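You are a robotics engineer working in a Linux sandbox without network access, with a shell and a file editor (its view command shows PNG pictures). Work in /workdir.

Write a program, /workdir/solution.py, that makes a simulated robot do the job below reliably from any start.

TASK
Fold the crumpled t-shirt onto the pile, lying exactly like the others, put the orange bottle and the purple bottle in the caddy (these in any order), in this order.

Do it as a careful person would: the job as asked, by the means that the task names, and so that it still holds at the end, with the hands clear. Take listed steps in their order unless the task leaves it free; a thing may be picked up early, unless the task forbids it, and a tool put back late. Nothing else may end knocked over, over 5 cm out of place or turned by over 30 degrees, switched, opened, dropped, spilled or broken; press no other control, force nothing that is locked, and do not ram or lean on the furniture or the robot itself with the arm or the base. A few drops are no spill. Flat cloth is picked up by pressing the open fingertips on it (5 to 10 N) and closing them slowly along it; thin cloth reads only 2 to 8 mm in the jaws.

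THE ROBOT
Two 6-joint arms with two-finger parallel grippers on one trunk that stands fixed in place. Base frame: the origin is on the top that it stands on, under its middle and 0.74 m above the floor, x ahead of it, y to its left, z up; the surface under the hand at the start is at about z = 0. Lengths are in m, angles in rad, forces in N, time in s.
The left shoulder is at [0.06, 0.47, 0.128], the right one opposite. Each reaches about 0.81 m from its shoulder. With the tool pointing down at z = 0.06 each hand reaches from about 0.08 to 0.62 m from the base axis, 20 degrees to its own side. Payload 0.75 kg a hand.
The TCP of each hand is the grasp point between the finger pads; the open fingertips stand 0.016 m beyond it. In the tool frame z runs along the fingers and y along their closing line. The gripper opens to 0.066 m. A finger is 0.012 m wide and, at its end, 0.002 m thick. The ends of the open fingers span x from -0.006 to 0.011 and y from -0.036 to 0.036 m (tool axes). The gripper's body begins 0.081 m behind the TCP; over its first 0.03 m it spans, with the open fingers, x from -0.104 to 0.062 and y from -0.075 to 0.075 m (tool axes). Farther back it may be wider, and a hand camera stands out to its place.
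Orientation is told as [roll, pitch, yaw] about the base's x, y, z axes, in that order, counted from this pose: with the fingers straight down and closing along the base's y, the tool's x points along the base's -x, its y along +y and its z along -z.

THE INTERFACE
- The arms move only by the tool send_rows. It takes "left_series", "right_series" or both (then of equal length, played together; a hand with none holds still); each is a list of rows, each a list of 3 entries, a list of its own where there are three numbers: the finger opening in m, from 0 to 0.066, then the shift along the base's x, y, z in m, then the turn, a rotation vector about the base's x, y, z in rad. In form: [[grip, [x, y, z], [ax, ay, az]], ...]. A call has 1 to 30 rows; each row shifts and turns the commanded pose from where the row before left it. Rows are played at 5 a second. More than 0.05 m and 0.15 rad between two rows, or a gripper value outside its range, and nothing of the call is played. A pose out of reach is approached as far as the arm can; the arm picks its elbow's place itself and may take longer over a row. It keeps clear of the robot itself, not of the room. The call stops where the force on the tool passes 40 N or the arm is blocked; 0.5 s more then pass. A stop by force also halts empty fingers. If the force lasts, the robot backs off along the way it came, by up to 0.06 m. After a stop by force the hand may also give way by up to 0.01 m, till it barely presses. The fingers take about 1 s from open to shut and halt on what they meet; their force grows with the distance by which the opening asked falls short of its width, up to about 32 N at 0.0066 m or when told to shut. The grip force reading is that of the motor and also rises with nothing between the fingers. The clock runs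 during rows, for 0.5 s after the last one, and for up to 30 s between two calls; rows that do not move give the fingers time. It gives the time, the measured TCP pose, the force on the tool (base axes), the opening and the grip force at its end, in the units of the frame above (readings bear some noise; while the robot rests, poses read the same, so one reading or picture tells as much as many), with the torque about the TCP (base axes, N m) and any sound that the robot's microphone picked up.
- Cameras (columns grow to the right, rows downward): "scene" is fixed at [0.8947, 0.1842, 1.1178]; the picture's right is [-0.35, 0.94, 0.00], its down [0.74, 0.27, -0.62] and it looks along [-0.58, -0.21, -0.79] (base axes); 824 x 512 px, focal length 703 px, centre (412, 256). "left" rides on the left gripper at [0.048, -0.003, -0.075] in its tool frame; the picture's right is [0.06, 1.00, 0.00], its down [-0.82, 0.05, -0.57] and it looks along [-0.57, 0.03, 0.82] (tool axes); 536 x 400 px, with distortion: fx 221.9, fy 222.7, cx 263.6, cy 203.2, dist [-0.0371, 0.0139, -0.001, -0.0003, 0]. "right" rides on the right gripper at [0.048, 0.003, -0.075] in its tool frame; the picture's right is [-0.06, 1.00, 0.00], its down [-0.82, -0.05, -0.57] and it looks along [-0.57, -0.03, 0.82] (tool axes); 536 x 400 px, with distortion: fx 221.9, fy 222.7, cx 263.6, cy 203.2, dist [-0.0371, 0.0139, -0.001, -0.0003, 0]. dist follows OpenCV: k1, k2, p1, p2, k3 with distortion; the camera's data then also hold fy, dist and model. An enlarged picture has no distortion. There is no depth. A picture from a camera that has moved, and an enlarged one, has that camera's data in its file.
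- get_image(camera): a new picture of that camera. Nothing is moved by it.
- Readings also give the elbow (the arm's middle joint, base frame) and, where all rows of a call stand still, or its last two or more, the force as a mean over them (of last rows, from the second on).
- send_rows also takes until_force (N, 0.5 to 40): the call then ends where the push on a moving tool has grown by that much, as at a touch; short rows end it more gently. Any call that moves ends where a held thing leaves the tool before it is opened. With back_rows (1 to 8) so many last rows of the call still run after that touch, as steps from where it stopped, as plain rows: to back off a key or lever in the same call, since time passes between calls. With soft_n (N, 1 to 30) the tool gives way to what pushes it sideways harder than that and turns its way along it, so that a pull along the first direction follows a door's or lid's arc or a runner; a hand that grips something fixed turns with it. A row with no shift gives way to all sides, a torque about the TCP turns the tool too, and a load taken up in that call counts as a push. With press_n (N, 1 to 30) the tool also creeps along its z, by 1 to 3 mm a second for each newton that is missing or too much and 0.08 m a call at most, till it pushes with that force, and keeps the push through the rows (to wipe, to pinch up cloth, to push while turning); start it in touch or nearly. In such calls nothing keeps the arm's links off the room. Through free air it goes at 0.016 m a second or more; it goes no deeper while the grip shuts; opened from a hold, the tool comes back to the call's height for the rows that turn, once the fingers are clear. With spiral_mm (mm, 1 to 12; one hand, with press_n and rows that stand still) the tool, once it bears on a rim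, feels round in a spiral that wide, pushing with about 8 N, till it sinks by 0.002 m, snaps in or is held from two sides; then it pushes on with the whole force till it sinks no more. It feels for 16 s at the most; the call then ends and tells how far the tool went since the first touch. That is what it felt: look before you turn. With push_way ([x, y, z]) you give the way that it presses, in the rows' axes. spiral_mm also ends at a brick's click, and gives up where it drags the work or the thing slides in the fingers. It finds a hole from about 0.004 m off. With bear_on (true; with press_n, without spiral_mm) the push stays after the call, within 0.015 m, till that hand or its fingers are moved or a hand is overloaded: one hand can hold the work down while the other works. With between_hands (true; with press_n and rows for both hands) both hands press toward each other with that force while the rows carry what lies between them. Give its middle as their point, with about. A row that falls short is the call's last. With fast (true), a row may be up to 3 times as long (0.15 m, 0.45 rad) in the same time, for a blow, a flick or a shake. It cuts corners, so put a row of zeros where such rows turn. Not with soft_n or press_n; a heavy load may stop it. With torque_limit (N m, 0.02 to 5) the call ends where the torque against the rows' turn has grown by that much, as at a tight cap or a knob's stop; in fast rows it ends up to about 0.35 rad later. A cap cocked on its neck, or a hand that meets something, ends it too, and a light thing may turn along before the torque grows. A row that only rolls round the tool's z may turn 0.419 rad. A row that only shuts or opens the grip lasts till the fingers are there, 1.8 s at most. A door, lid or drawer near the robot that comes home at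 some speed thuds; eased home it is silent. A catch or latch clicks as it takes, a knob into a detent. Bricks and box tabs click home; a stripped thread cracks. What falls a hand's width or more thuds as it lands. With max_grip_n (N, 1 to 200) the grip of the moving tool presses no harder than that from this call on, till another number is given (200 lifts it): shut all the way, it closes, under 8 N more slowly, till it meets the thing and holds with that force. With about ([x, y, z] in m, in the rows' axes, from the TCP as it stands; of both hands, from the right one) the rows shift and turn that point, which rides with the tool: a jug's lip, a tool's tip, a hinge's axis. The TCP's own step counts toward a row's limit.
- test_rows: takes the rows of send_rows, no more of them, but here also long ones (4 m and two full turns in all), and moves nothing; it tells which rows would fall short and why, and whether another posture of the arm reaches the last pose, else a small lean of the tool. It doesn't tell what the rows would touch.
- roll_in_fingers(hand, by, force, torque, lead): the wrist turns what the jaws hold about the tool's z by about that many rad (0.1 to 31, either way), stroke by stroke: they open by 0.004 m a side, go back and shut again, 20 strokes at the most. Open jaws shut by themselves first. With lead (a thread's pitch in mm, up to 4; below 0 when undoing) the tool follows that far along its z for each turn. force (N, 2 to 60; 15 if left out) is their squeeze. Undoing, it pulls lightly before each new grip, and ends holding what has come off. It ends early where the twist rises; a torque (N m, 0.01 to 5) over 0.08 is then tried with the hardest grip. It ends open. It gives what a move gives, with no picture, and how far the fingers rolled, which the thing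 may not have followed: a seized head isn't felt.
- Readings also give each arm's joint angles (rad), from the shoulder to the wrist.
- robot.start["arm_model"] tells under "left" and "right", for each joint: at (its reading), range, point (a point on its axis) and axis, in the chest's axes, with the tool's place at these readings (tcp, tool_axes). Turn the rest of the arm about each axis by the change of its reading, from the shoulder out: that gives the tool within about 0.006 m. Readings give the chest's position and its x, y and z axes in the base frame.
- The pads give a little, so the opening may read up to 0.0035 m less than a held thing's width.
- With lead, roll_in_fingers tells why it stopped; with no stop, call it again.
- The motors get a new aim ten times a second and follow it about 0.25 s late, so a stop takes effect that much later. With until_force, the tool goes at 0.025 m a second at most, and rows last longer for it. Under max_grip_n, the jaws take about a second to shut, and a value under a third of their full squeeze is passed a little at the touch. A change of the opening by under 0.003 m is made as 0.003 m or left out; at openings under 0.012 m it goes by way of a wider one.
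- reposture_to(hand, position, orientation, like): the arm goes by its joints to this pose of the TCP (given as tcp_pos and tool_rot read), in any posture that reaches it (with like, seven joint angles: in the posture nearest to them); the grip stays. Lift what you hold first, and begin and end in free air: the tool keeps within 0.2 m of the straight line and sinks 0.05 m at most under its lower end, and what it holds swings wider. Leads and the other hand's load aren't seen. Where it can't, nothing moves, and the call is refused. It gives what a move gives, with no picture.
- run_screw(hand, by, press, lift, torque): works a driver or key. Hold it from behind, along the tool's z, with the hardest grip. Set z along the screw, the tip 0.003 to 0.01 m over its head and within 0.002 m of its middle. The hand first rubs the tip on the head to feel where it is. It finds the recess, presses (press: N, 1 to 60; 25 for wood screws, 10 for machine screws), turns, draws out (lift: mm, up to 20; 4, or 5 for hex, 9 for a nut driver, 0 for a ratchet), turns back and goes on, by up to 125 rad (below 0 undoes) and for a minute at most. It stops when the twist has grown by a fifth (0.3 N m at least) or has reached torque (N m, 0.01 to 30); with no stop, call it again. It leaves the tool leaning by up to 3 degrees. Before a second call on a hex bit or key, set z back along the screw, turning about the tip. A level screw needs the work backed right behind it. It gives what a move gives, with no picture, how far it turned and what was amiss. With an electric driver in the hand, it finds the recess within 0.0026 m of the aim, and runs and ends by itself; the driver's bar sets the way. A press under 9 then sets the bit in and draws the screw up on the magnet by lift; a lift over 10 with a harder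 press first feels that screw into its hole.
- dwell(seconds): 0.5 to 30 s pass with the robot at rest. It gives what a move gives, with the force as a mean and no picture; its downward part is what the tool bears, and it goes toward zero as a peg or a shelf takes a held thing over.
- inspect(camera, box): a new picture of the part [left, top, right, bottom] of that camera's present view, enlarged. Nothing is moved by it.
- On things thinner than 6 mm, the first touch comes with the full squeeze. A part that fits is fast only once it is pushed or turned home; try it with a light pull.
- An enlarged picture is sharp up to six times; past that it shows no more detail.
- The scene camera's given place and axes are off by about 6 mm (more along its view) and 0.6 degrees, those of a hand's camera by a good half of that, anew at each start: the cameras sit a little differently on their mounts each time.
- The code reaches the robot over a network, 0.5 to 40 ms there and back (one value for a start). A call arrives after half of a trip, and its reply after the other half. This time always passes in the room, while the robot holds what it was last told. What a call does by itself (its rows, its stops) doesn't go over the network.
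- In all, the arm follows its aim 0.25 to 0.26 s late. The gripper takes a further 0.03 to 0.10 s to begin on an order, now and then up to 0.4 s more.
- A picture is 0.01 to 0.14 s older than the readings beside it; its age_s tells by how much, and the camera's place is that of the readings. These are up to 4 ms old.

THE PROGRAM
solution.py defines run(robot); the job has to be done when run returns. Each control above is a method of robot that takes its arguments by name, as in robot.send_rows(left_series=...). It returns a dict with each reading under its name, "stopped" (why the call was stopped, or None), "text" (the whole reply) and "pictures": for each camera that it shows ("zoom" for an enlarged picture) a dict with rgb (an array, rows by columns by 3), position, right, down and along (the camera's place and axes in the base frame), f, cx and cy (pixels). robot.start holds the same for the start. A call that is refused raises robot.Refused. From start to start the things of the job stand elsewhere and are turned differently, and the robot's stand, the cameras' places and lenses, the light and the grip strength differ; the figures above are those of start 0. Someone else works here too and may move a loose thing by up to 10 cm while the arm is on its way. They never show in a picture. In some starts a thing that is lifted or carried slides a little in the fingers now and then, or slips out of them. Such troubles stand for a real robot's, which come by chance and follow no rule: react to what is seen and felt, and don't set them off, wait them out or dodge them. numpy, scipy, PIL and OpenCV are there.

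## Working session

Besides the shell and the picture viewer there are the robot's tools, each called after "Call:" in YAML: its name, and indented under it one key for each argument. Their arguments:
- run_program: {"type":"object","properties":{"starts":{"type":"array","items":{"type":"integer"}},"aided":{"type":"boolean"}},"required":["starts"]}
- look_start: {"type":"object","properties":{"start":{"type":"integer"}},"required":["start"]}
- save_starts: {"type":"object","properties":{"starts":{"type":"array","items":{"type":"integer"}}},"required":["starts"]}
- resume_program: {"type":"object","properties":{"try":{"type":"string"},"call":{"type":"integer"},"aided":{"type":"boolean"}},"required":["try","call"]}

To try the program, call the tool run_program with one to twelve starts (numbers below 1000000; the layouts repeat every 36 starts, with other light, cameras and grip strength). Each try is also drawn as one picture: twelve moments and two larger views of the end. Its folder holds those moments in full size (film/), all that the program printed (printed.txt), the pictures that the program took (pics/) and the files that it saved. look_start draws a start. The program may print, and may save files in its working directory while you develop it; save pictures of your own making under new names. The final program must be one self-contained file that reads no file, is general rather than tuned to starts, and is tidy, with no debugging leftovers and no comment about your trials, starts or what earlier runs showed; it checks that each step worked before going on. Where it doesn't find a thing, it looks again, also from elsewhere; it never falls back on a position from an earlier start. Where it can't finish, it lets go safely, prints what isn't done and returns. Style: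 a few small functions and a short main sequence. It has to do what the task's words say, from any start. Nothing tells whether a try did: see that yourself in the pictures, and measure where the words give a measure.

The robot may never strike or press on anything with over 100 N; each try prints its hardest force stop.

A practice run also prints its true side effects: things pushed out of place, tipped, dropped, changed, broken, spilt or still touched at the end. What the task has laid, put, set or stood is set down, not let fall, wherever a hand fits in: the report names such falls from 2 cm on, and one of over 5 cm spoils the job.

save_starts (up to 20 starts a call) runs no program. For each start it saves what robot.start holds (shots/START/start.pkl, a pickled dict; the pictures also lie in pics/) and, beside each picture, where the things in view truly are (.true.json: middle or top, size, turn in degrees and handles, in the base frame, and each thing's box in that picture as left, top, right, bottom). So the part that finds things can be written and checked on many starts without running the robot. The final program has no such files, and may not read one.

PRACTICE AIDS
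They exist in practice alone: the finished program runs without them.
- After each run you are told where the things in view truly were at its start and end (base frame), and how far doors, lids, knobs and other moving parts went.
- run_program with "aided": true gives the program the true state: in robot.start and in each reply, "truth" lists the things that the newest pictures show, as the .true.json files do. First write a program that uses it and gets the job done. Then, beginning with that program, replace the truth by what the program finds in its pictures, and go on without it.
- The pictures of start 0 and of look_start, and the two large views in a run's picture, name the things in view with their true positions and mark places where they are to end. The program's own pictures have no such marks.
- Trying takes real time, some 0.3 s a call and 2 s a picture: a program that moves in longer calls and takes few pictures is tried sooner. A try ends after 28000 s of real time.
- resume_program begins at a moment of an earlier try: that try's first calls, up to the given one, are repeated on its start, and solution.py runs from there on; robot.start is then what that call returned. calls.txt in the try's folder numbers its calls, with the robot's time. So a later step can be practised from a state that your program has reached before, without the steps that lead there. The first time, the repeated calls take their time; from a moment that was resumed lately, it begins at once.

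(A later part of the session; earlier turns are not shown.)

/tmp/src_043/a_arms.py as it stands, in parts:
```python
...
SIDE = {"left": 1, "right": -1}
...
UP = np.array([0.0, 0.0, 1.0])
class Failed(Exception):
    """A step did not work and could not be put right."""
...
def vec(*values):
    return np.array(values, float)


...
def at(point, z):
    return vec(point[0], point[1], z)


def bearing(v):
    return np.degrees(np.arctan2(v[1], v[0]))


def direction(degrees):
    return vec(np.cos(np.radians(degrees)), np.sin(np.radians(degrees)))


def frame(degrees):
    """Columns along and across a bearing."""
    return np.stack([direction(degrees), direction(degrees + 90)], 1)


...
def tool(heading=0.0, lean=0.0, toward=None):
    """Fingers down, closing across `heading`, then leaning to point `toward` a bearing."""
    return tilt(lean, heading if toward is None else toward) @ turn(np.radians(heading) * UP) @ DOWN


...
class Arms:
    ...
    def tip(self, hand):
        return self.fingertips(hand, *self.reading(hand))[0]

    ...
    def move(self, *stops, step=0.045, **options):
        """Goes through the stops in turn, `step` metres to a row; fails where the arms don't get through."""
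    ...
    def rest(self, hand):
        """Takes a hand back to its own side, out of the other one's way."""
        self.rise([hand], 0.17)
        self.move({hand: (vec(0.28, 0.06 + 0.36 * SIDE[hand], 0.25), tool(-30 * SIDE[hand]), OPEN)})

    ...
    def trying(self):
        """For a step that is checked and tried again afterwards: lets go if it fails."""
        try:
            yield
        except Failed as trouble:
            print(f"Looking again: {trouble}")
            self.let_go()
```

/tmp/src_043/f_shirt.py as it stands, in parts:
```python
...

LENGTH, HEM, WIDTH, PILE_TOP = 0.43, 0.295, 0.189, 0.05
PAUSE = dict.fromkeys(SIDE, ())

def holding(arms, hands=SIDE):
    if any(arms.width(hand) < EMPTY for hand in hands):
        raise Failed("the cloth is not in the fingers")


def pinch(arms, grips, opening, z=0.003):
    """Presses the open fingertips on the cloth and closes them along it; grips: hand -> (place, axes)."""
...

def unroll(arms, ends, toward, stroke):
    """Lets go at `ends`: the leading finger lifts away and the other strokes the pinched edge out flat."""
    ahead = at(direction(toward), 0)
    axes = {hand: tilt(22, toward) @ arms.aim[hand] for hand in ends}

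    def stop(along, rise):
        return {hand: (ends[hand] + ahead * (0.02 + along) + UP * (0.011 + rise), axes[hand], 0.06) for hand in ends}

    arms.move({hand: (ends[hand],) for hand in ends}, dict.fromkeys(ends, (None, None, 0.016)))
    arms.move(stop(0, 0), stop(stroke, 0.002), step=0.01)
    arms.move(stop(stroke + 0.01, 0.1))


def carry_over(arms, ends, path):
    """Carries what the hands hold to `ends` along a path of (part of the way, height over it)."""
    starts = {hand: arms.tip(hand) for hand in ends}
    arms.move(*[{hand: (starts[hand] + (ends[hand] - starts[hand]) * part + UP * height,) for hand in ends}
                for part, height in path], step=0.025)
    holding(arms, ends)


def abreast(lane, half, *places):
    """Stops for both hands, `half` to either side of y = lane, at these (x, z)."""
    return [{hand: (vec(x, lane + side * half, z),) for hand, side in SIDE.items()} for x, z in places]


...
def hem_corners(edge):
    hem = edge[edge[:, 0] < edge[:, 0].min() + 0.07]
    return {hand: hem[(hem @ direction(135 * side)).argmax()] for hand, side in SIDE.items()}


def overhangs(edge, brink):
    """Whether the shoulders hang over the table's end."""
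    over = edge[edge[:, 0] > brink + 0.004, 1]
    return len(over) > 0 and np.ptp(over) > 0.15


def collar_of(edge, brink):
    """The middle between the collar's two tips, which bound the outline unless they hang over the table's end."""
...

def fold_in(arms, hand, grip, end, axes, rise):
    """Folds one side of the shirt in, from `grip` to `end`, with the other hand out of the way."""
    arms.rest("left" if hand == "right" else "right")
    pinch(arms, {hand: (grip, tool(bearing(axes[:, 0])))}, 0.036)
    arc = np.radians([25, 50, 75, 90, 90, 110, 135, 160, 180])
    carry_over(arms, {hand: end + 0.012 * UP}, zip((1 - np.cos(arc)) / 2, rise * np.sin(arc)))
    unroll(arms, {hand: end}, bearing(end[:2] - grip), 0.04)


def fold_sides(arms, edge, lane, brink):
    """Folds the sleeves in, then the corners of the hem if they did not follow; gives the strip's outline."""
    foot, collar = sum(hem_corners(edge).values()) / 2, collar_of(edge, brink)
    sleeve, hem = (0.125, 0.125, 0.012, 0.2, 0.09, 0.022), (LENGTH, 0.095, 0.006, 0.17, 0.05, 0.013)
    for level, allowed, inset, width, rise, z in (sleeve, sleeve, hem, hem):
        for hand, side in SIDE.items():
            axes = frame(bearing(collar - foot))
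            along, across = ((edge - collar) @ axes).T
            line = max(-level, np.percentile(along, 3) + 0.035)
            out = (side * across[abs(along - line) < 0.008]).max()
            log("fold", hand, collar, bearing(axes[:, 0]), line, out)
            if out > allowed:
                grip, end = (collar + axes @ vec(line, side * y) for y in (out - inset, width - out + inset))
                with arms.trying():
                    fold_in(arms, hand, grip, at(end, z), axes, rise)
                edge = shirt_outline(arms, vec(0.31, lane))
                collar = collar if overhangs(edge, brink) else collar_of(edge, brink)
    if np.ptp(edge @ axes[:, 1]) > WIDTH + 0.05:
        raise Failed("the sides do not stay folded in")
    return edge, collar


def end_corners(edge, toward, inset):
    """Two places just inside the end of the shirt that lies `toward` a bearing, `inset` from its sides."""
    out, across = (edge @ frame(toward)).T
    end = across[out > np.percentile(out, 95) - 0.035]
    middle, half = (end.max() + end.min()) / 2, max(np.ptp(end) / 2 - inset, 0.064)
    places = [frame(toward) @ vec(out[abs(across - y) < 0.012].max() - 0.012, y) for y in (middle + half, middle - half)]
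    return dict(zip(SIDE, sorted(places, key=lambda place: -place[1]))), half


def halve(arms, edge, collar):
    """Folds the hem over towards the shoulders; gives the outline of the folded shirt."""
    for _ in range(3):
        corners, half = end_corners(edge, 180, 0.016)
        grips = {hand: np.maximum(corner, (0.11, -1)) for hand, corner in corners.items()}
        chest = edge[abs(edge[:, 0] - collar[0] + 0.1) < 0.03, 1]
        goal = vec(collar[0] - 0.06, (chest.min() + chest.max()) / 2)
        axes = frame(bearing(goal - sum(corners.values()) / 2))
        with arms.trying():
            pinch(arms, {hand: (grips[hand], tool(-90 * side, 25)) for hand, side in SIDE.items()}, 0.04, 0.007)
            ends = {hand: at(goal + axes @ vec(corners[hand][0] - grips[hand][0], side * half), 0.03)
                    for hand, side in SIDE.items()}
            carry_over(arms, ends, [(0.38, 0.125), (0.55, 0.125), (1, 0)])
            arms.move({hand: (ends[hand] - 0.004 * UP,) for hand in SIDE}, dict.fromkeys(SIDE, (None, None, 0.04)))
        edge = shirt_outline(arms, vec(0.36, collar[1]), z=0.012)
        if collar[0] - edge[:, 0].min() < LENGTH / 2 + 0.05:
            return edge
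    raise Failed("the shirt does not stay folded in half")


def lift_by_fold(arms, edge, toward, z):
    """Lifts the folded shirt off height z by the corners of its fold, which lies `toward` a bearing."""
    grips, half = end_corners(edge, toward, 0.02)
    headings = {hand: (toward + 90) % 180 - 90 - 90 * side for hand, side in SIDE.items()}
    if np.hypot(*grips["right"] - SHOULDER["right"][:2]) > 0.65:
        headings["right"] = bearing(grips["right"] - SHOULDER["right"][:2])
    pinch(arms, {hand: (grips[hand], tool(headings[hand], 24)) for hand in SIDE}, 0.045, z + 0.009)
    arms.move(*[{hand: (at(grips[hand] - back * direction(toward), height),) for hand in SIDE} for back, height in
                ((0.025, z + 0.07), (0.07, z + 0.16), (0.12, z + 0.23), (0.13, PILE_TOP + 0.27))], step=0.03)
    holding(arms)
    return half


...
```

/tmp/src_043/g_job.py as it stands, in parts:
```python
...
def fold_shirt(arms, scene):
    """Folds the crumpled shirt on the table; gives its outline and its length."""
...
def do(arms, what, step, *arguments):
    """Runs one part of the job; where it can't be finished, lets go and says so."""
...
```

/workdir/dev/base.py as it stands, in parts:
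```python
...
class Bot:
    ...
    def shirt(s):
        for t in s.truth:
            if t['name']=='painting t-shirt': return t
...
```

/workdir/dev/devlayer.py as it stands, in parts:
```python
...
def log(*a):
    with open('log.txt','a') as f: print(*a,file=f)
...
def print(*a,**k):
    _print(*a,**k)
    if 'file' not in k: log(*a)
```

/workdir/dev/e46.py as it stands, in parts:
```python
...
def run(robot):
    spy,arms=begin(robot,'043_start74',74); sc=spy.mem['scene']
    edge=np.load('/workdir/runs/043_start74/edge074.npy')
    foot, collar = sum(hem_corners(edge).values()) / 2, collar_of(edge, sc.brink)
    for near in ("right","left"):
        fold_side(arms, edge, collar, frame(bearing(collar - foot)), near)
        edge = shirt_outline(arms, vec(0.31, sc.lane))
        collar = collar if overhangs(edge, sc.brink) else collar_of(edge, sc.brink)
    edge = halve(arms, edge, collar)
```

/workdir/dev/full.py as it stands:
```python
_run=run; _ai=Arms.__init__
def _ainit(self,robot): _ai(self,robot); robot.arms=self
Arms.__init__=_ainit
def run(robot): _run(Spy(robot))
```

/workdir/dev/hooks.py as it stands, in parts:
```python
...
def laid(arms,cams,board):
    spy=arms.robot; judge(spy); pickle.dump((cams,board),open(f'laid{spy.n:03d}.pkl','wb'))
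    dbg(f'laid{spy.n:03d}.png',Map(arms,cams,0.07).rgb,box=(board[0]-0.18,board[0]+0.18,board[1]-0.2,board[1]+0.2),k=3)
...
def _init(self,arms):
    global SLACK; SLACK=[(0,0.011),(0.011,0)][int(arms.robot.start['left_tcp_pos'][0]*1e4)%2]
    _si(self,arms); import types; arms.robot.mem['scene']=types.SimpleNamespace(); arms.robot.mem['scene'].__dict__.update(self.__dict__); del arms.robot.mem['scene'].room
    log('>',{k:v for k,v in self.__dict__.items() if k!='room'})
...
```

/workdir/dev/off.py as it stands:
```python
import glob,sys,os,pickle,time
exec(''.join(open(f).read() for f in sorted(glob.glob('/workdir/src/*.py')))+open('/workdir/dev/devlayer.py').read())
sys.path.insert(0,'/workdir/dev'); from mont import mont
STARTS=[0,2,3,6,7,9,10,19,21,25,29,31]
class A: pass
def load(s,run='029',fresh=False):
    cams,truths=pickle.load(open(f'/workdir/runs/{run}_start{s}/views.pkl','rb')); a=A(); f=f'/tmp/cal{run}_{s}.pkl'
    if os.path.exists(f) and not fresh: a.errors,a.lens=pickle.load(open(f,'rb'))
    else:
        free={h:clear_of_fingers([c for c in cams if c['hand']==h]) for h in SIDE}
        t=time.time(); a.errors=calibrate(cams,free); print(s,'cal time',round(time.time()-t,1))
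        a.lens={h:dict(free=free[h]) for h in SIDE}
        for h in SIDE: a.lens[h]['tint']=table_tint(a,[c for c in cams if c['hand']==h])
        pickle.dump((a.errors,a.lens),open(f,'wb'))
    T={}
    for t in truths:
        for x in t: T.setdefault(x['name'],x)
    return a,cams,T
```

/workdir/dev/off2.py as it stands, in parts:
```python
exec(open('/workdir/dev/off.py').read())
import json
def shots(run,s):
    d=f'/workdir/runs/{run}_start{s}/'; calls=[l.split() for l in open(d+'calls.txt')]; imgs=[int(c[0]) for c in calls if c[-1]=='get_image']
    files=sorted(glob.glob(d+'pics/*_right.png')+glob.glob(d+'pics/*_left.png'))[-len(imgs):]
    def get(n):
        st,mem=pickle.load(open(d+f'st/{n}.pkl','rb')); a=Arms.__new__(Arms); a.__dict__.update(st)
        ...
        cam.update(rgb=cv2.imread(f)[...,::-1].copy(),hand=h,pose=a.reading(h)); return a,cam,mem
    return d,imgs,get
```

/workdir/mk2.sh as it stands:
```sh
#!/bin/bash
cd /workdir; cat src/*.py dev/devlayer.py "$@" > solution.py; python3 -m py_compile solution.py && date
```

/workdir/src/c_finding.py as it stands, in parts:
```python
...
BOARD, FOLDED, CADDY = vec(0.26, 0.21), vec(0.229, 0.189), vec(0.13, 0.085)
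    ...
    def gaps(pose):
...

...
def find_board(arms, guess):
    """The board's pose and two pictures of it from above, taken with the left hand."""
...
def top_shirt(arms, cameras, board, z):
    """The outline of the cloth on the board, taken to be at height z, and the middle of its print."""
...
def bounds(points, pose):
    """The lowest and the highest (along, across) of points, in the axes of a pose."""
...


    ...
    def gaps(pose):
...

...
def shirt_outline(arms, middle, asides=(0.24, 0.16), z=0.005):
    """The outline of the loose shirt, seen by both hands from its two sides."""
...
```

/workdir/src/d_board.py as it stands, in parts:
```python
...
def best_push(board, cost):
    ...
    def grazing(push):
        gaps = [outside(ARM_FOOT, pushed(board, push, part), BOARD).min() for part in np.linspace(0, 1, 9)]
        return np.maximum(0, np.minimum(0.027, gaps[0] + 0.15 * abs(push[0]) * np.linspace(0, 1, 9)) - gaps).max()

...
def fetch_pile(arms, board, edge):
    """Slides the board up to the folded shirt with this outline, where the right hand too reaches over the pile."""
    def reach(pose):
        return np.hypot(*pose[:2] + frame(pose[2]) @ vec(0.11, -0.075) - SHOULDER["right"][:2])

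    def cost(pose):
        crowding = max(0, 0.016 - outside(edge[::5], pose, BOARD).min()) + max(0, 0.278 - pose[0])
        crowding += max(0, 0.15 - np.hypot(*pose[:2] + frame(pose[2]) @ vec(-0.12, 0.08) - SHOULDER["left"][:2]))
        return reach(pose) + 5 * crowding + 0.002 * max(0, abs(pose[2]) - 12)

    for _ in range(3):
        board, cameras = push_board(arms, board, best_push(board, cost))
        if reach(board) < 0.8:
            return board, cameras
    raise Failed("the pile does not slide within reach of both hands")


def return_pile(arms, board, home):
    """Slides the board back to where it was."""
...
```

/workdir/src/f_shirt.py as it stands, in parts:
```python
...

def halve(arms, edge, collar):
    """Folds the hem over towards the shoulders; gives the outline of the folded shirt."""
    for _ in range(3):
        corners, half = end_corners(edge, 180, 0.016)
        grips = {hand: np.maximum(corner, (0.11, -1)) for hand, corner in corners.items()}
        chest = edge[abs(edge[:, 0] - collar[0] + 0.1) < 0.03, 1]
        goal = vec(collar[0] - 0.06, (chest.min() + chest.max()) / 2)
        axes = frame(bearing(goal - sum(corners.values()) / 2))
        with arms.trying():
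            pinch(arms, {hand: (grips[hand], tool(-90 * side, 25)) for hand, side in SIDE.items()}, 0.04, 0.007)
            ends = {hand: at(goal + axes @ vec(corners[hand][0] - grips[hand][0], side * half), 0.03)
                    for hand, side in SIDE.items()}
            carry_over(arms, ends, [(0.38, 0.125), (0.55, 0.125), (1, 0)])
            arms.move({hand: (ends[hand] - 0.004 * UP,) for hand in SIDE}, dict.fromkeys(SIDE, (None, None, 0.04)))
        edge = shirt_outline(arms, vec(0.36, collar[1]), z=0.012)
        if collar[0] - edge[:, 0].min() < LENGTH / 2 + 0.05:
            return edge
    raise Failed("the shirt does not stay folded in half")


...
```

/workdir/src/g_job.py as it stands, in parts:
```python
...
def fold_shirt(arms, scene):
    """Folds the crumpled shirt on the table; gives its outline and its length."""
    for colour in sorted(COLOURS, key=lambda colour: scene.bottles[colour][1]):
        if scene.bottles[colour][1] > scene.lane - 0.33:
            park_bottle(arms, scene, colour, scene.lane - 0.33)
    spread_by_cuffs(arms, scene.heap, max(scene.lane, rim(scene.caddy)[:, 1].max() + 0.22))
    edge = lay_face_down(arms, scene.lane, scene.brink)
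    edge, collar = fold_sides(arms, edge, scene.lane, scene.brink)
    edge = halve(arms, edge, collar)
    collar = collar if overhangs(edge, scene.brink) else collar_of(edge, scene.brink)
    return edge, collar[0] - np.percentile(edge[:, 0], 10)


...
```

```bash
cd /workdir; cat > dev/ed.py <<'EOF'
def sub(path, old, new):
    s=open(path).read(); assert s.count(old)==1,(path,old[:50],s.count(old)); open(path,'w').write(s.replace(old,new))
def between(path, a, b, new):
    s=open(path).read(); i=s.index(a); j=s.index(b,i) if b else len(s); open(path,'w').write(s[:i]+new+s[j:])
c,d,e,f,g='src/c_finding.py','src/d_board.py','src/e_bottles.py','src/f_shirt.py','src/g_job.py'
EOF
python3 - <<'EOF'
exec(open('dev/ed.py').read())
sub(d,"np.minimum(0.027, gaps[0]","np.minimum(0.023, gaps[0]")
sub(d,"if reach(board) < 0.8:","if reach(board) < 0.82:")
sub(f,"LENGTH, HEM, WIDTH, PILE_TOP = 0.43, 0.295, 0.189, 0.05\n","""LENGTH, HEM, PILE_TOP = 0.43, 0.295, 0.05
# A flap of the shirt: how far below the collar it is gripped, how far out it may stay, how far inside its edge
# it is gripped, the width it is folded to on each side, and the heights at which it is carried and let go.
SLEEVE = 0.125, 0.125, 0.012, {"left": 0.225, "right": 0.225}, 0.09, 0.03
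FLANK = 0.372, 0.105, 0.007, {"left": 0.168, "right": 0.183}, 0.035, 0.022
""")
sub(f,'''PAUSE = dict.fromkeys(SIDE, ())''','''PAUSE = dict.fromkeys(SIDE, ())''')
between(f,"def carry_over","def abreast",'''def carry_over(arms, ends, rises, path):
    """Carries what the hands hold to `ends` along a path of (part of the way, part of each hand's rise)."""
    starts = {hand: arms.tip(hand) for hand in ends}
    arms.move(*[{hand: (starts[hand] + (ends[hand] - starts[hand]) * part + UP * rises[hand] * up,) for hand in ends}
                for part, up in path], step=0.025)
    holding(arms, ends)


''')
between(f,"def fold_in","def end_corners",'''def fold_in(arms, edge, collar, axes, which, flaps):
    """Folds in those of the flaps (hand -> flap) that stand out on one side; tells whether there were any."""
    along, across = ((edge - collar) @ axes).T * [[-1], [SIDE[which]]]
    grips, ends, rises = {}, {}, {}
    for hand, (level, allowed, inset, widths, rises[hand], z) in flaps.items():
        level = min(level, np.percentile(along, 97) - 0.04)
        out = across[abs(along - level) < 0.008].max()
        log("fold", which, hand, collar, bearing(axes[:, 0]), level, out)
        if out > allowed:
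            grip, end = (collar + axes @ vec(-level, SIDE[which] * y) for y in (out - inset, widths[which] - out + inset))
            grips[hand], ends[hand] = (grip, tool(bearing(axes[:, 0]))), at(end, z)
    if grips:
        for hand in SIDE.keys() - grips.keys():
            arms.rest(hand)
        arc = np.radians([25, 50, 75, 90, 90, 110, 135, 160, 180])
        with arms.trying():
            pinch(arms, grips, 0.036)
            carry_over(arms, ends, rises, zip((1 - np.cos(arc)) / 2, np.sin(arc)))
            unroll(arms, ends, bearing(-SIDE[which] * axes[:, 1]))
    return bool(grips)


def fold_sides(arms, edge, lane, brink):
    """Folds each side in with both hands, then whatever did not stay with one; gives the outline and the collar."""
    foot, collar = sum(hem_corners(edge).values()) / 2, collar_of(edge, brink)
    both = [("right", {"right": SLEEVE, "left": FLANK}), ("left", {"left": SLEEVE, "right": FLANK})]
    for which, flaps in both + 2 * [(hand, {hand: flap}) for flap in (SLEEVE, FLANK) for hand in SIDE]:
        if fold_in(arms, edge, collar, frame(bearing(collar - foot)), which, flaps):
            edge = shirt_outline(arms, vec(0.31, lane))
            collar = collar if overhangs(edge, brink) else collar_of(edge, brink)
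    if np.ptp(edge @ direction(bearing(collar - foot) + 90)) > FOLDED[1] + 0.05:
        raise Failed("the sides do not stay folded in")
    return edge, collar


''')
sub(f,"def unroll(arms, ends, toward, stroke):","def unroll(arms, ends, toward):")
sub(f,"""    arms.move(stop(0, 0), stop(stroke, 0.002), step=0.01)
    arms.move(stop(stroke + 0.01, 0.1))""","""    arms.move(stop(0, 0), stop(0.03, 0.003), step=0.01)
    arms.move(stop(0.04, 0.1))""")
sub(f,"carry_over(arms, ends, [(0.38, 0.125), (0.55, 0.125), (1, 0)])","carry_over(arms, ends, dict.fromkeys(SIDE, 0.125), [(0.38, 1), (0.55, 1), (1, 0)])")
sub(f,"goal = vec(collar[0] - 0.06,","goal = vec(collar[0] - VARIANT['short'],")
between(f,"def lift_by_fold",None,'''def lift_by_fold(arms, edge, collar):
    """Lifts the folded shirt by the corners of its fold; gives each grip's (way from the collar, way to its left)."""
    grips, _ = end_corners(edge, 180, 0.02)
    pinch(arms, {hand: (grips[hand], tool(-90 * side, 24)) for hand, side in SIDE.items()}, 0.045, 0.009)
    arms.move(*[{hand: (at(grips[hand] + vec(ahead, 0), z),) for hand in SIDE}
                for ahead, z in ((0.025, 0.07), (0.07, 0.16), (0.12, 0.23), (0.13, PILE_TOP + 0.27))], step=0.03)
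    holding(arms)
    axes = frame(bearing(collar - sum(grips.values()) / 2))
    return {hand: (grips[hand] - collar) @ axes * (-1, 1) for hand in SIDE}


def lay_on_pile(arms, holds, pile):
    """Lays the shirt, which hangs by its fold, on the pile, collar first, so that it comes to lie face up."""
    def stop(slope, spare):
        places = {}
        for hand, (way, aside) in holds.items():
            along, up = (way + spare) * direction(slope) + (-0.112, 0.012)
            places[hand] = at(pile[:2] + frame(pile[2]) @ vec(along, aside), PILE_TOP + up), tool(pile[2] - 90 * SIDE[hand], 24)
        return places

    arms.move(stop(90, 0.035), PAUSE, PAUSE, step=0.03)
    holding(arms)
    arms.move(*[stop(*place) for place in VARIANT['path']], step=0.022)
    holding(arms)
    unroll(arms, {hand: place for hand, (place, _) in stop(*VARIANT['path'][-1]).items()}, pile[2])
''')
between(g,"    return edge, collar[0] - np","def do(",'''    return edge, collar


def stack(arms, edge, collar, board, cameras):
    """Lays the folded shirt on the pile, and checks that its edges and its print lie like those under it."""
    model, model_print = top_shirt(arms, cameras, board, PILE_TOP - 0.005)
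    pile = board + (*frame(board[2]) @ bounds(model, board).mean(0), 0)
    holds = lift_by_fold(arms, edge, collar)
    log("> lay", VARIANT, holds, pile, bounds(model, pile).ravel(), (model_print - pile[:2]) @ frame(pile[2]))
    lay_on_pile(arms, holds, pile)
    arms.rest("right")
    seen, cameras = find_board(arms, board)
    edge, its_print = top_shirt(arms, cameras, board, PILE_TOP + 0.03)
    log("> laid", seen - board, bounds(edge, pile).ravel(), (its_print - pile[:2]) @ frame(pile[2]))
    laid(arms, cameras, pile)


def shirt_onto_pile(arms, scene):
    """Folds the shirt and lays it on the pile, which is slid within reach of both hands for that, and back."""
    edge, collar = fold_shirt(arms, scene)
    arms.rest("right")
    home, _ = find_board(arms, vec(*scene.pile, 0))
    board, cameras = fetch_pile(arms, home, edge)
    do(arms, "laying the shirt neatly on the pile", stack, edge, collar, board, cameras)
    arms.rest("right")
    return_pile(arms, board, home)


''')
EOF
python3 - <<'EOF'
import numpy as np
# the old path in the new terms (length .235 -> way .223)
end=.0825
for a,u in ((-.122,.23),(end-.18,.205),(end-.125,.15),(end-.065,.095),(end-.022,.048),(end,.028)):
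    v=np.array([a+.122,u-.012]); print(round(np.degrees(np.arctan2(v[1],v[0]))),round(np.hypot(*v)-.223,3))
EOF
```

```text
90 -0.005
83 -0.028
60 -0.064
31 -0.061
11 -0.037
4 -0.018
```

```bash
cd /workdir; cat > /tmp/q.py <<'EOF'
exec(open('/workdir/dev/off2.py').read())
import re
for s in (6,74,77,79,81,82,86,92,97,101,105):
    d=f'/workdir/runs/043_start{s}/'; L=open(d+'log.txt').read().split('\n')
    c=float(re.search(r'\[ *([\d.]+)',[l for l in L if l.startswith('fold')][-1]).group(1))
    tr=[l for l in L if l.startswith('   truth')]; neck=[float(re.search(r'neck \[([-\d.]+)',l).group(1)) for l in tr[-2:]]
    e=np.load(sorted(glob.glob(d+'edge*.npy'))[-1]); fold=np.percentile(e[:,0],10); length=float([l for l in L if l.startswith('> lay ')][0].split()[2])
    print(s,'collar',c,'neck',neck,'fold %.3f length %.3f sum %.3f true leaf %.3f'%(fold,length,length+c-0.06-fold,neck[1]+0.018-fold))
EOF
python3 /tmp/q.py
```

```text
6 collar 0.528 neck [0.507, 0.529] fold 0.316 length 0.230 sum 0.382 true leaf 0.231
74 collar 0.526 neck [0.513, 0.534] fold 0.310 length 0.233 sum 0.389 true leaf 0.242
77 collar 0.51 neck [0.498, 0.504] fold 0.282 length 0.231 sum 0.399 true leaf 0.240
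79 collar 0.54 neck [0.515, 0.539] fold 0.326 length 0.232 sum 0.386 true leaf 0.231
81 collar 0.518 neck [0.508, 0.518] fold 0.296 length 0.229 sum 0.391 true leaf 0.240
82 collar 0.516 neck [0.495, 0.505] fold 0.292 length 0.230 sum 0.394 true leaf 0.231
86 collar 0.522 neck [0.505, 0.526] fold 0.308 length 0.229 sum 0.383 true leaf 0.236
92 collar 0.528 neck [0.517, 0.536] fold 0.310 length 0.233 sum 0.391 true leaf 0.244
97 collar 0.52 neck [0.486, 0.476] fold 0.316 length 0.204 sum 0.348 true leaf 0.178
101 collar 0.523 neck [0.509, 0.528] fold 0.306 length 0.229 sum 0.386 true leaf 0.240
105 collar 0.522 neck [0.512, 0.534] fold 0.300 length 0.241 sum 0.403 true leaf 0.252
```

```bash
cd /workdir; python3 - <<'EOF'
exec(open('dev/ed.py').read())
sub(f,'''def halve(arms, edge, collar):
    """Folds the hem over towards the shoulders; gives the outline of the folded shirt."""''','''def halve(arms, edge, collar, brink):
    """Folds the hem over onto the shoulders; gives the outline of the folded shirt and where its collar is."""''')
sub(f,'''        if collar[0] - edge[:, 0].min() < LENGTH / 2 + 0.05:
            return edge
''','''        fold = np.percentile(edge[:, 0], 10)
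        if collar[0] - fold < LENGTH / 2 + 0.04:
            collar = collar_of(edge, brink)
            return edge, vec(2 * fold + LENGTH - 0.04 - goal[0], collar[1]) if overhangs(edge, brink) else collar
''')
sub(f,"VARIANT['short']","0.032")
sub(f,"(-0.112, 0.012)","(-0.106, 0.012)")
between(g,"    edge = halve(","def stack",'''    return halve(arms, edge, collar, scene.brink)


''')
h='dev/hooks.py'
sub(h,"    global SLACK; SLACK=[(0,0.011),(0.011,0)][int(arms.robot.start['left_tcp_pos'][0]*1e4)%2]\n","    global VARIANT; VARIANT=VARIANTS[int(arms.robot.start['left_tcp_pos'][0]*1e4)%len(VARIANTS)]\n")
open(h,'a').write('''VARIANTS=[dict(path=[(90,-0.005),(83,-0.028),(60,-0.062),(31,-0.06),(11,-0.035),(4.5,-0.018)]),dict(path=[(90,-0.005),(80,-0.024),(58,-0.042),(31,-0.04),(12,-0.028),(4.5,-0.018)])]
VARIANT=VARIANTS[0]
''')
EOF
grep -n "WIDTH" src/*.py; cat > dev/noboth.py <<'EOF'
def stow_bottle(*a): pass
EOF
./mk2.sh dev/hooks.py dev/noboth.py dev/full.py
```

```text
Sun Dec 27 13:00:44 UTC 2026
```

Call:
run_program:
  starts: [72,74,92,97,101,77,82,86,13,15,16,18]
  aided: true

```text
start 72: the program ran to its end; ended at 347 s after 235 calls; force stops 2, the hardest at 47 N; side effects: none; picture: runs/048_start72/film.png
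truly, at the start (base frame, m): painting t-shirt middle [0.289, 0.098, 0.032], its own corners (two of the hem, then the upper outer ends) [[0.367, 0.081, 0.001], [0.295, 0.093, 0.001], [0.267, 0.207, 0.001], [0.322, 0.009, 0.001]], the middle of its top edge [0.213, 0.142, 0.005], 21% lying open; orange bottle middle [0.415, -0.183, 0.044], turned 152.0 degrees; paint caddy top [0.241, -0.174, 0.004], turned 84.0 degrees; purple bottle middle [0.416, -0.314, 0.044], turned -143.0 degrees; caddy middle [0.241, -0.174, 0.02], turned 84.0 degrees
truly, at the end (base frame, m): painting t-shirt middle [0.396, 0.165, 0.014], its own corners (two of the hem, then the upper outer ends) [[0.429, 0.224, 0.035], [0.399, 0.152, 0.054], [0.405, 0.126, 0.02], [0.441, 0.1, 0.016]], the middle of its top edge [0.492, 0.069, 0.002], 29% lying open; orange bottle middle [0.318, -0.319, 0.044], turned 102.0 degrees; paint caddy top [0.241, -0.174, 0.004], turned 84.0 degrees; purple bottle middle [0.416, -0.314, 0.044], turned -143.0 degrees; folded t-shirt middle [0.357, 0.554, 0.039], turned 93.0 degrees; caddy middle [0.241, -0.174, 0.02], turned 84.0 degrees; folded t-shirt middle [0.347, 0.55, 0.018], turned 92.0 degrees; shirt board middle [0.353, 0.551, 0.004], turned 93.0 degrees
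Looking again: the cloth can't be pinched up
Looking again: a move was cut short (stopped in row 4 (left hand): the force on the tool passed its limit at 44 N (the readings are from after the stop); the commanded pose is now the measured one)
Looking again: a move was cut short (stopped in row 4 (left hand): the force on the tool passed its limit at 47 N (the readings are from after the stop); the commanded pose is now the measured one)
Looking again: the cloth is not in the fingers
Not done: laying the shirt neatly on the pile: the cloth can't be pinched up

start 74: the program ran to its end; ended at 337 s after 202 calls; force stops 0; side effects: none; picture: runs/048_start74/film.png
truly, at the start (base frame, m): painting t-shirt middle [0.261, 0.126, 0.032], its own corners (two of the hem, then the upper outer ends) [[0.34, 0.133, 0.001], [0.268, 0.122, 0.001], [0.207, 0.223, 0.001], [0.319, 0.051, 0.001]], the middle of its top edge [0.175, 0.145, 0.005], 21% lying open; orange bottle middle [0.436, -0.185, 0.044], turned 84.0 degrees; paint caddy top [0.263, -0.24, 0.004], turned -50.0 degrees; purple bottle middle [0.408, -0.296, 0.044], turned 133.0 degrees; caddy middle [0.263, -0.24, 0.02], turned -50.0 degrees
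truly, at the end (base frame, m): painting t-shirt middle [0.347, 0.523, 0.067], its own corners (two of the hem, then the upper outer ends) [[0.284, 0.483, 0.058], [0.322, 0.518, 0.057], [0.311, 0.497, 0.07], [0.313, 0.47, 0.062]], the middle of its top edge [0.214, 0.504, 0.053], 27% lying open; orange bottle middle [0.492, -0.358, 0.044], turned 85.0 degrees; paint caddy top [0.263, -0.24, 0.004], turned -50.0 degrees; purple bottle middle [0.408, -0.296, 0.044], turned 133.0 degrees; folded t-shirt middle [0.319, 0.521, 0.039], turned 100.0 degrees; caddy middle [0.263, -0.24, 0.02], turned -50.0 degrees; folded t-shirt middle [0.31, 0.512, 0.018], turned 98.0 degrees; shirt board middle [0.315, 0.518, 0.004], turned 99.0 degrees
Looking again: the cloth can't be pinched up

start 92: the program ran to its end; ended at 239 s after 151 calls; force stops 0; side effects: none; picture: runs/048_start92/film.png
truly, at the start (base frame, m): painting t-shirt middle [0.321, -0.028, 0.032], its own corners (two of the hem, then the upper outer ends) [[0.401, -0.024, 0.001], [0.328, -0.032, 0.001], [0.271, 0.071, 0.001], [0.377, -0.105, 0.001]], the middle of its top edge [0.237, -0.006, 0.005], 21% lying open; orange bottle middle [0.442, -0.286, 0.044], turned -38.0 degrees; paint caddy top [0.282, -0.269, 0.004], turned 59.0 degrees; purple bottle middle [0.417, -0.356, 0.044], turned -109.0 degrees; folded t-shirt middle [0.306, 0.423, 0.039], turned 76.0 degrees; folded t-shirt middle [0.299, 0.426, 0.018], turned 75.0 degrees; shirt board middle [0.301, 0.421, 0.004], turned 75.0 degrees; caddy middle [0.282, -0.269, 0.02], turned 59.0 degrees
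truly, at the end (base frame, m): painting t-shirt middle [0.356, 0.414, 0.066], its own corners (two of the hem, then the upper outer ends) [[0.28, 0.403, 0.055], [0.306, 0.471, 0.055], [0.307, 0.401, 0.058], [0.304, 0.463, 0.064]], the middle of its top edge [0.238, 0.45, 0.055], 27% lying open; orange bottle middle [0.492, -0.433, 0.044], turned -68.0 degrees; paint caddy top [0.282, -0.269, 0.004], turned 59.0 degrees; purple bottle middle [0.417, -0.356, 0.044], turned -109.0 degrees; folded t-shirt middle [0.332, 0.424, 0.039], turned 75.0 degrees; caddy middle [0.282, -0.269, 0.02], turned 59.0 degrees; folded t-shirt middle [0.325, 0.426, 0.018], turned 74.0 degrees; shirt board middle [0.328, 0.422, 0.004], turned 74.0 degrees

start 97: the program ran to its end; ended at 266 s after 169 calls; force stops 0; side effects: none; picture: runs/048_start97/film.png
truly, at the start (base frame, m): painting t-shirt middle [0.14, 0.128, 0.032], its own corners (two of the hem, then the upper outer ends) [[0.212, 0.161, 0.001], [0.147, 0.128, 0.001], [0.058, 0.203, 0.001], [0.219, 0.076, 0.001]], the middle of its top edge [0.053, 0.119, 0.005], 20% lying open; orange bottle middle [0.336, -0.13, 0.044], turned -177.0 degrees; paint caddy top [0.132, -0.25, 0.004], turned 97.0 degrees; purple bottle middle [0.279, -0.255, 0.044], turned 136.0 degrees; caddy middle [0.132, -0.25, 0.02], turned 97.0 degrees
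truly, at the end (base frame, m): painting t-shirt middle [0.341, 0.543, 0.065], its own corners (two of the hem, then the upper outer ends) [[0.304, 0.484, 0.054], [0.273, 0.582, 0.056], [0.272, 0.558, 0.053], [0.306, 0.529, 0.051]], the middle of its top edge [0.206, 0.55, 0.051], 30% lying open; orange bottle middle [0.396, -0.322, 0.044], turned -177.0 degrees; paint caddy top [0.132, -0.25, 0.004], turned 97.0 degrees; purple bottle middle [0.298, -0.342, 0.044], turned 136.0 degrees; folded t-shirt middle [0.308, 0.54, 0.039], turned 97.0 degrees; folded t-shirt middle [0.299, 0.532, 0.018], turned 95.0 degrees; shirt board middle [0.305, 0.536, 0.004], turned 96.0 degrees; caddy middle [0.132, -0.25, 0.02], turned 97.0 degrees

start 101: the program ran to its end; ended at 272 s after 172 calls; force stops 0; side effects: none; picture: runs/048_start101/film.png
truly, at the start (base frame, m): painting t-shirt middle [0.237, 0.206, 0.032], its own corners (two of the hem, then the upper outer ends) [[0.312, 0.235, 0.001], [0.245, 0.205, 0.001], [0.159, 0.285, 0.001], [0.314, 0.15, 0.001]], the middle of its top edge [0.15, 0.202, 0.005], 21% lying open; orange bottle middle [0.407, -0.131, 0.044], turned 167.0 degrees; paint caddy top [0.223, -0.268, 0.004], turned 37.0 degrees; purple bottle middle [0.384, -0.272, 0.044], turned 92.0 degrees; caddy middle [0.223, -0.268, 0.02], turned 37.0 degrees
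truly, at the end (base frame, m): painting t-shirt middle [0.305, 0.533, 0.066], its own corners (two of the hem, then the upper outer ends) [[0.242, 0.479, 0.056], [0.219, 0.575, 0.058], [0.218, 0.568, 0.066], [0.257, 0.561, 0.079]], the middle of its top edge [0.198, 0.506, 0.05], 27% lying open; orange bottle middle [0.271, -0.374, 0.044], turned 97.0 degrees; paint caddy top [0.223, -0.268, 0.004], turned 37.0 degrees; purple bottle middle [0.371, -0.36, 0.044], turned 92.0 degrees; folded t-shirt middle [0.307, 0.539, 0.039], turned 96.0 degrees; caddy middle [0.223, -0.268, 0.02], turned 37.0 degrees; folded t-shirt middle [0.297, 0.532, 0.018], turned 95.0 degrees; shirt board middle [0.304, 0.536, 0.004], turned 96.0 degrees

start 77: the program crashed; ended at 297 s after 188 calls; force stops 0; side effects: shirt board was pushed out of place; picture: runs/048_start77/film.png
truly, at the start (base frame, m): painting t-shirt middle [0.36, 0.081, 0.032], its own corners (two of the hem, then the upper outer ends) [[0.433, 0.113, 0.001], [0.367, 0.08, 0.001], [0.279, 0.157, 0.001], [0.438, 0.028, 0.001]], the middle of its top edge [0.273, 0.074, 0.005], 20% lying open; orange bottle middle [0.435, -0.262, 0.044], turned 98.0 degrees; paint caddy top [0.27, -0.267, 0.004], turned 87.0 degrees; purple bottle middle [0.368, -0.388, 0.044], turned -3.0 degrees; folded t-shirt middle [0.378, 0.463, 0.039], turned 66.0 degrees; folded t-shirt middle [0.372, 0.46, 0.018], turned 64.0 degrees; shirt board middle [0.374, 0.462, 0.004], turned 65.0 degrees; caddy middle [0.27, -0.267, 0.02], turned 87.0 degrees
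truly, at the end (base frame, m): painting t-shirt middle [0.275, 0.247, 0.06], its own corners (two of the hem, then the upper outer ends) [[0.395, 0.361, 0.052], [0.21, 0.358, 0.038], [0.186, 0.163, 0.001], [0.324, 0.283, 0.052]], the middle of its top edge [0.187, 0.244, 0.062], 36% lying open; orange bottle middle [0.462, -0.347, 0.044], turned 98.0 degrees; paint caddy top [0.27, -0.267, 0.004], turned 87.0 degrees; purple bottle middle [0.368, -0.388, 0.044], turned -3.0 degrees; caddy middle [0.27, -0.267, 0.02], turned 87.0 degrees; folded t-shirt middle [0.314, 0.283, 0.039], turned 79.0 degrees; folded t-shirt middle [0.306, 0.287, 0.018], turned 78.0 degrees; shirt board middle [0.309, 0.28, 0.004], turned 78.0 degrees
Looking again: the cloth can't be pinched up
Looking again: the cloth is not in the fingers
Traceback (most recent call last):
  File "solution.py", line 1214, in run
    def run(robot): _run(Spy(robot))
                    ~~~~^^^^^^^^^^^^
  File "solution.py", line 1114, in run
    do(arms, "folding the shirt onto the pile", shirt_onto_pile, scene)
    ~~^^^^^^^^^^^^^^^^^^^^^^^^^^^^^^^^^^^^^^^^^^^^^^^^^^^^^^^^^^^^^^^^^
  File "solution.py", line 1104, in do
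    return step(arms, *arguments)
  File "solution.py", line 1096, in shirt_onto_pile
    do(arms, "laying the shirt neatly on the pile", stack, edge, collar, board, cameras)
    ~~^^^^^^^^^^^^^^^^^^^^^^^^^^^^^^^^^^^^^^^^^^^^^^^^^^^^^^^^^^^^^^^^^^^^^^^^^^^^^^^^^^
  File "solution.py", line 1104, in do
    return step(arms, *arguments)
  File "solution.py", line 1086, in stack
    log("> laid", seen - board, bounds(edge, pile).ravel(), (its_print - pile[:2]) @ frame(pile[2]))
                                                             ~~~~~~~~~~^~~~~~~~~~
TypeError: unsupported operand type(s) for -: 'NoneType' and 'float'

start 82: the program ran to its end; ended at 304 s after 189 calls; force stops 0; side effects: none; picture: runs/048_start82/film.png
truly, at the start (base frame, m): painting t-shirt middle [0.348, 0.175, 0.032], its own corners (two of the hem, then the upper outer ends) [[0.419, 0.212, 0.001], [0.356, 0.175, 0.001], [0.262, 0.246, 0.001], [0.43, 0.128, 0.001]], the middle of its top edge [0.262, 0.162, 0.005], 21% lying open; orange bottle middle [0.442, -0.206, 0.044], turned 46.0 degrees; paint caddy top [0.269, -0.187, 0.004], turned 123.0 degrees; purple bottle middle [0.426, -0.299, 0.044], turned -87.0 degrees; caddy middle [0.269, -0.187, 0.02], turned 123.0 degrees
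truly, at the end (base frame, m): painting t-shirt middle [0.374, 0.523, 0.064], its own corners (two of the hem, then the upper outer ends) [[0.323, 0.493, 0.054], [0.325, 0.558, 0.053], [0.337, 0.496, 0.067], [0.33, 0.474, 0.056]], the middle of its top edge [0.235, 0.503, 0.048], 31% lying open; orange bottle middle [0.333, -0.314, 0.044], turned -45.0 degrees; paint caddy top [0.269, -0.187, 0.004], turned 123.0 degrees; purple bottle middle [0.426, -0.299, 0.044], turned -87.0 degrees; folded t-shirt middle [0.351, 0.519, 0.039], turned 98.0 degrees; folded t-shirt middle [0.341, 0.51, 0.018], turned 97.0 degrees; caddy middle [0.269, -0.187, 0.02], turned 123.0 degrees; shirt board middle [0.347, 0.516, 0.004], turned 97.0 degrees
Looking again: the cloth can't be pinched up

start 86: the program ran to its end; ended at 239 s after 150 calls; force stops 0; side effects: none; picture: runs/048_start86/film.png
truly, at the start (base frame, m): painting t-shirt middle [0.217, 0.073, 0.032], its own corners (two of the hem, then the upper outer ends) [[0.288, 0.11, 0.001], [0.225, 0.073, 0.001], [0.131, 0.144, 0.001], [0.299, 0.026, 0.001]], the middle of its top edge [0.131, 0.059, 0.005], 21% lying open; orange bottle middle [0.362, -0.279, 0.044], turned 124.0 degrees; paint caddy top [0.208, -0.322, 0.004], turned 75.0 degrees; purple bottle middle [0.314, -0.393, 0.044], turned 63.0 degrees; folded t-shirt middle [0.335, 0.423, 0.039], turned 72.0 degrees; folded t-shirt middle [0.328, 0.423, 0.018], turned 70.0 degrees; shirt board middle [0.33, 0.421, 0.004], turned 71.0 degrees; caddy middle [0.208, -0.322, 0.02], turned 75.0 degrees
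truly, at the end (base frame, m): painting t-shirt middle [0.348, 0.419, 0.066], its own corners (two of the hem, then the upper outer ends) [[0.283, 0.401, 0.051], [0.297, 0.505, 0.055], [0.3, 0.44, 0.051], [0.282, 0.43, 0.062]], the middle of its top edge [0.236, 0.449, 0.051], 27% lying open; orange bottle middle [0.419, -0.353, 0.044], turned 124.0 degrees; paint caddy top [0.208, -0.322, 0.004], turned 75.0 degrees; purple bottle middle [0.314, -0.393, 0.044], turned 63.0 degrees; folded t-shirt middle [0.34, 0.428, 0.039], turned 70.0 degrees; folded t-shirt middle [0.333, 0.427, 0.018], turned 68.0 degrees; caddy middle [0.208, -0.322, 0.02], turned 75.0 degrees; shirt board middle [0.335, 0.427, 0.004], turned 69.0 degrees

start 13: the program ran to its end; ended at 248 s after 150 calls; force stops 0; side effects: none; picture: runs/048_start13/film.png
truly, at the start (base frame, m): painting t-shirt middle [0.225, 0.161, 0.032], its own corners (two of the hem, then the upper outer ends) [[0.304, 0.16, 0.001], [0.231, 0.157, 0.001], [0.182, 0.263, 0.001], [0.274, 0.08, 0.001]], the middle of its top edge [0.142, 0.189, 0.005], 21% lying open; orange bottle middle [0.432, -0.16, 0.044], turned 146.0 degrees; paint caddy top [0.227, -0.235, 0.004], turned 74.0 degrees; purple bottle middle [0.419, -0.301, 0.044], turned -122.0 degrees; caddy middle [0.227, -0.235, 0.02], turned 74.0 degrees
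truly, at the end (base frame, m): painting t-shirt middle [0.382, 0.516, 0.064], its own corners (two of the hem, then the upper outer ends) [[0.309, 0.491, 0.052], [0.312, 0.582, 0.054], [0.346, 0.482, 0.059], [0.354, 0.494, 0.07]], the middle of its top edge [0.257, 0.55, 0.051], 28% lying open; orange bottle middle [0.322, -0.326, 0.044], turned 122.0 degrees; paint caddy top [0.227, -0.235, 0.004], turned 74.0 degrees; purple bottle middle [0.419, -0.301, 0.044], turned -122.0 degrees; caddy middle [0.227, -0.235, 0.02], turned 74.0 degrees; folded t-shirt middle [0.356, 0.524, 0.039], turned 75.0 degrees; folded t-shirt middle [0.349, 0.527, 0.018], turned 74.0 degrees; shirt board middle [0.352, 0.522, 0.004], turned 74.0 degrees

start 15: the program ran to its end; ended at 261 s after 168 calls; force stops 0; side effects: none; picture: runs/048_start15/film.png
truly, at the start (base frame, m): painting t-shirt middle [0.343, 0.082, 0.032], its own corners (two of the hem, then the upper outer ends) [[0.422, 0.076, 0.001], [0.349, 0.078, 0.001], [0.307, 0.187, 0.001], [0.388, -0.001, 0.001]], the middle of its top edge [0.262, 0.115, 0.005], 21% lying open; orange bottle middle [0.45, -0.231, 0.044], turned -10.0 degrees; paint caddy top [0.22, -0.24, 0.004], turned 100.0 degrees; purple bottle middle [0.367, -0.261, 0.044], turned 122.0 degrees; caddy middle [0.22, -0.24, 0.02], turned 100.0 degrees
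truly, at the end (base frame, m): painting t-shirt middle [0.345, 0.559, 0.064], its own corners (two of the hem, then the upper outer ends) [[0.27, 0.515, 0.054], [0.269, 0.6, 0.059], [0.286, 0.534, 0.064], [0.31, 0.498, 0.063]], the middle of its top edge [0.224, 0.548, 0.051], 28% lying open; orange bottle middle [0.47, -0.326, 0.044], turned -10.0 degrees; paint caddy top [0.22, -0.24, 0.004], turned 100.0 degrees; purple bottle middle [0.369, -0.349, 0.044], turned 122.0 degrees; caddy middle [0.22, -0.24, 0.02], turned 100.0 degrees; folded t-shirt middle [0.335, 0.567, 0.039], turned 91.0 degrees; folded t-shirt middle [0.327, 0.565, 0.018], turned 89.0 degrees; shirt board middle [0.331, 0.564, 0.004], turned 90.0 degrees

start 16: the program ran to its end; ended at 308 s after 224 calls; force stops 0; side effects: none; picture: runs/048_start16/film.png
truly, at the start (base frame, m): painting t-shirt middle [0.337, 0.104, 0.032], its own corners (two of the hem, then the upper outer ends) [[0.416, 0.097, 0.001], [0.343, 0.1, 0.001], [0.302, 0.21, 0.001], [0.381, 0.02, 0.001]], the middle of its top edge [0.257, 0.139, 0.005], 21% lying open; orange bottle middle [0.409, -0.167, 0.044], turned -56.0 degrees; purple bottle middle [0.418, -0.268, 0.044], turned -65.0 degrees; caddy middle [0.226, -0.259, 0.02], turned 117.0 degrees
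truly, at the end (base frame, m): painting t-shirt middle [0.301, 0.053, 0.008], its own corners (two of the hem, then the upper outer ends) [[0.073, 0.057, 0.011], [0.132, 0.012, 0.018], [0.414, 0.015, 0.027], [0.402, 0.089, 0.012]], the middle of its top edge [0.492, 0.045, 0.002], 48% lying open; orange bottle middle [0.303, -0.373, 0.044], turned -128.0 degrees; paint caddy top [0.226, -0.259, 0.004], turned 117.0 degrees; purple bottle middle [0.4, -0.353, 0.044], turned -85.0 degrees; caddy middle [0.226, -0.259, 0.02], turned 117.0 degrees; folded t-shirt middle [0.318, 0.568, 0.018], turned 82.0 degrees; shirt board middle [0.322, 0.562, 0.004], turned 83.0 degrees
Looking again: the cloth can't be pinched up
Looking again: the cloth can't be pinched up
Looking again: the cloth can't be pinched up
Looking again: the cloth can't be pinched up
Not done: folding the shirt onto the pile: the shirt does not stay folded in half

start 18: the program ran to its end; ended at 244 s after 152 calls; force stops 0; side effects: none; picture: runs/048_start18/film.png
truly, at the start (base frame, m): painting t-shirt middle [0.265, 0.144, 0.032], its own corners (two of the hem, then the upper outer ends) [[0.344, 0.158, 0.001], [0.272, 0.142, 0.001], [0.205, 0.238, 0.001], [0.329, 0.074, 0.001]], the middle of its top edge [0.179, 0.157, 0.005], 21% lying open; orange bottle middle [0.404, -0.212, 0.044], turned -17.0 degrees; paint caddy top [0.27, -0.218, 0.004], turned 74.0 degrees; purple bottle middle [0.376, -0.297, 0.044], turned 156.0 degrees; caddy middle [0.27, -0.218, 0.02], turned 74.0 degrees
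truly, at the end (base frame, m): painting t-shirt middle [0.374, 0.539, 0.067], its own corners (two of the hem, then the upper outer ends) [[0.32, 0.483, 0.055], [0.282, 0.56, 0.056], [0.35, 0.488, 0.071], [0.365, 0.515, 0.068]], the middle of its top edge [0.268, 0.477, 0.051], 28% lying open; orange bottle middle [0.481, -0.305, 0.044], turned -17.0 degrees; paint caddy top [0.27, -0.218, 0.004], turned 74.0 degrees; purple bottle middle [0.376, -0.297, 0.044], turned 156.0 degrees; folded t-shirt middle [0.353, 0.536, 0.039], turned 114.0 degrees; caddy middle [0.27, -0.218, 0.02], turned 74.0 degrees; folded t-shirt middle [0.347, 0.534, 0.018], turned 113.0 degrees; shirt board middle [0.351, 0.532, 0.004], turned 114.0 degrees
```

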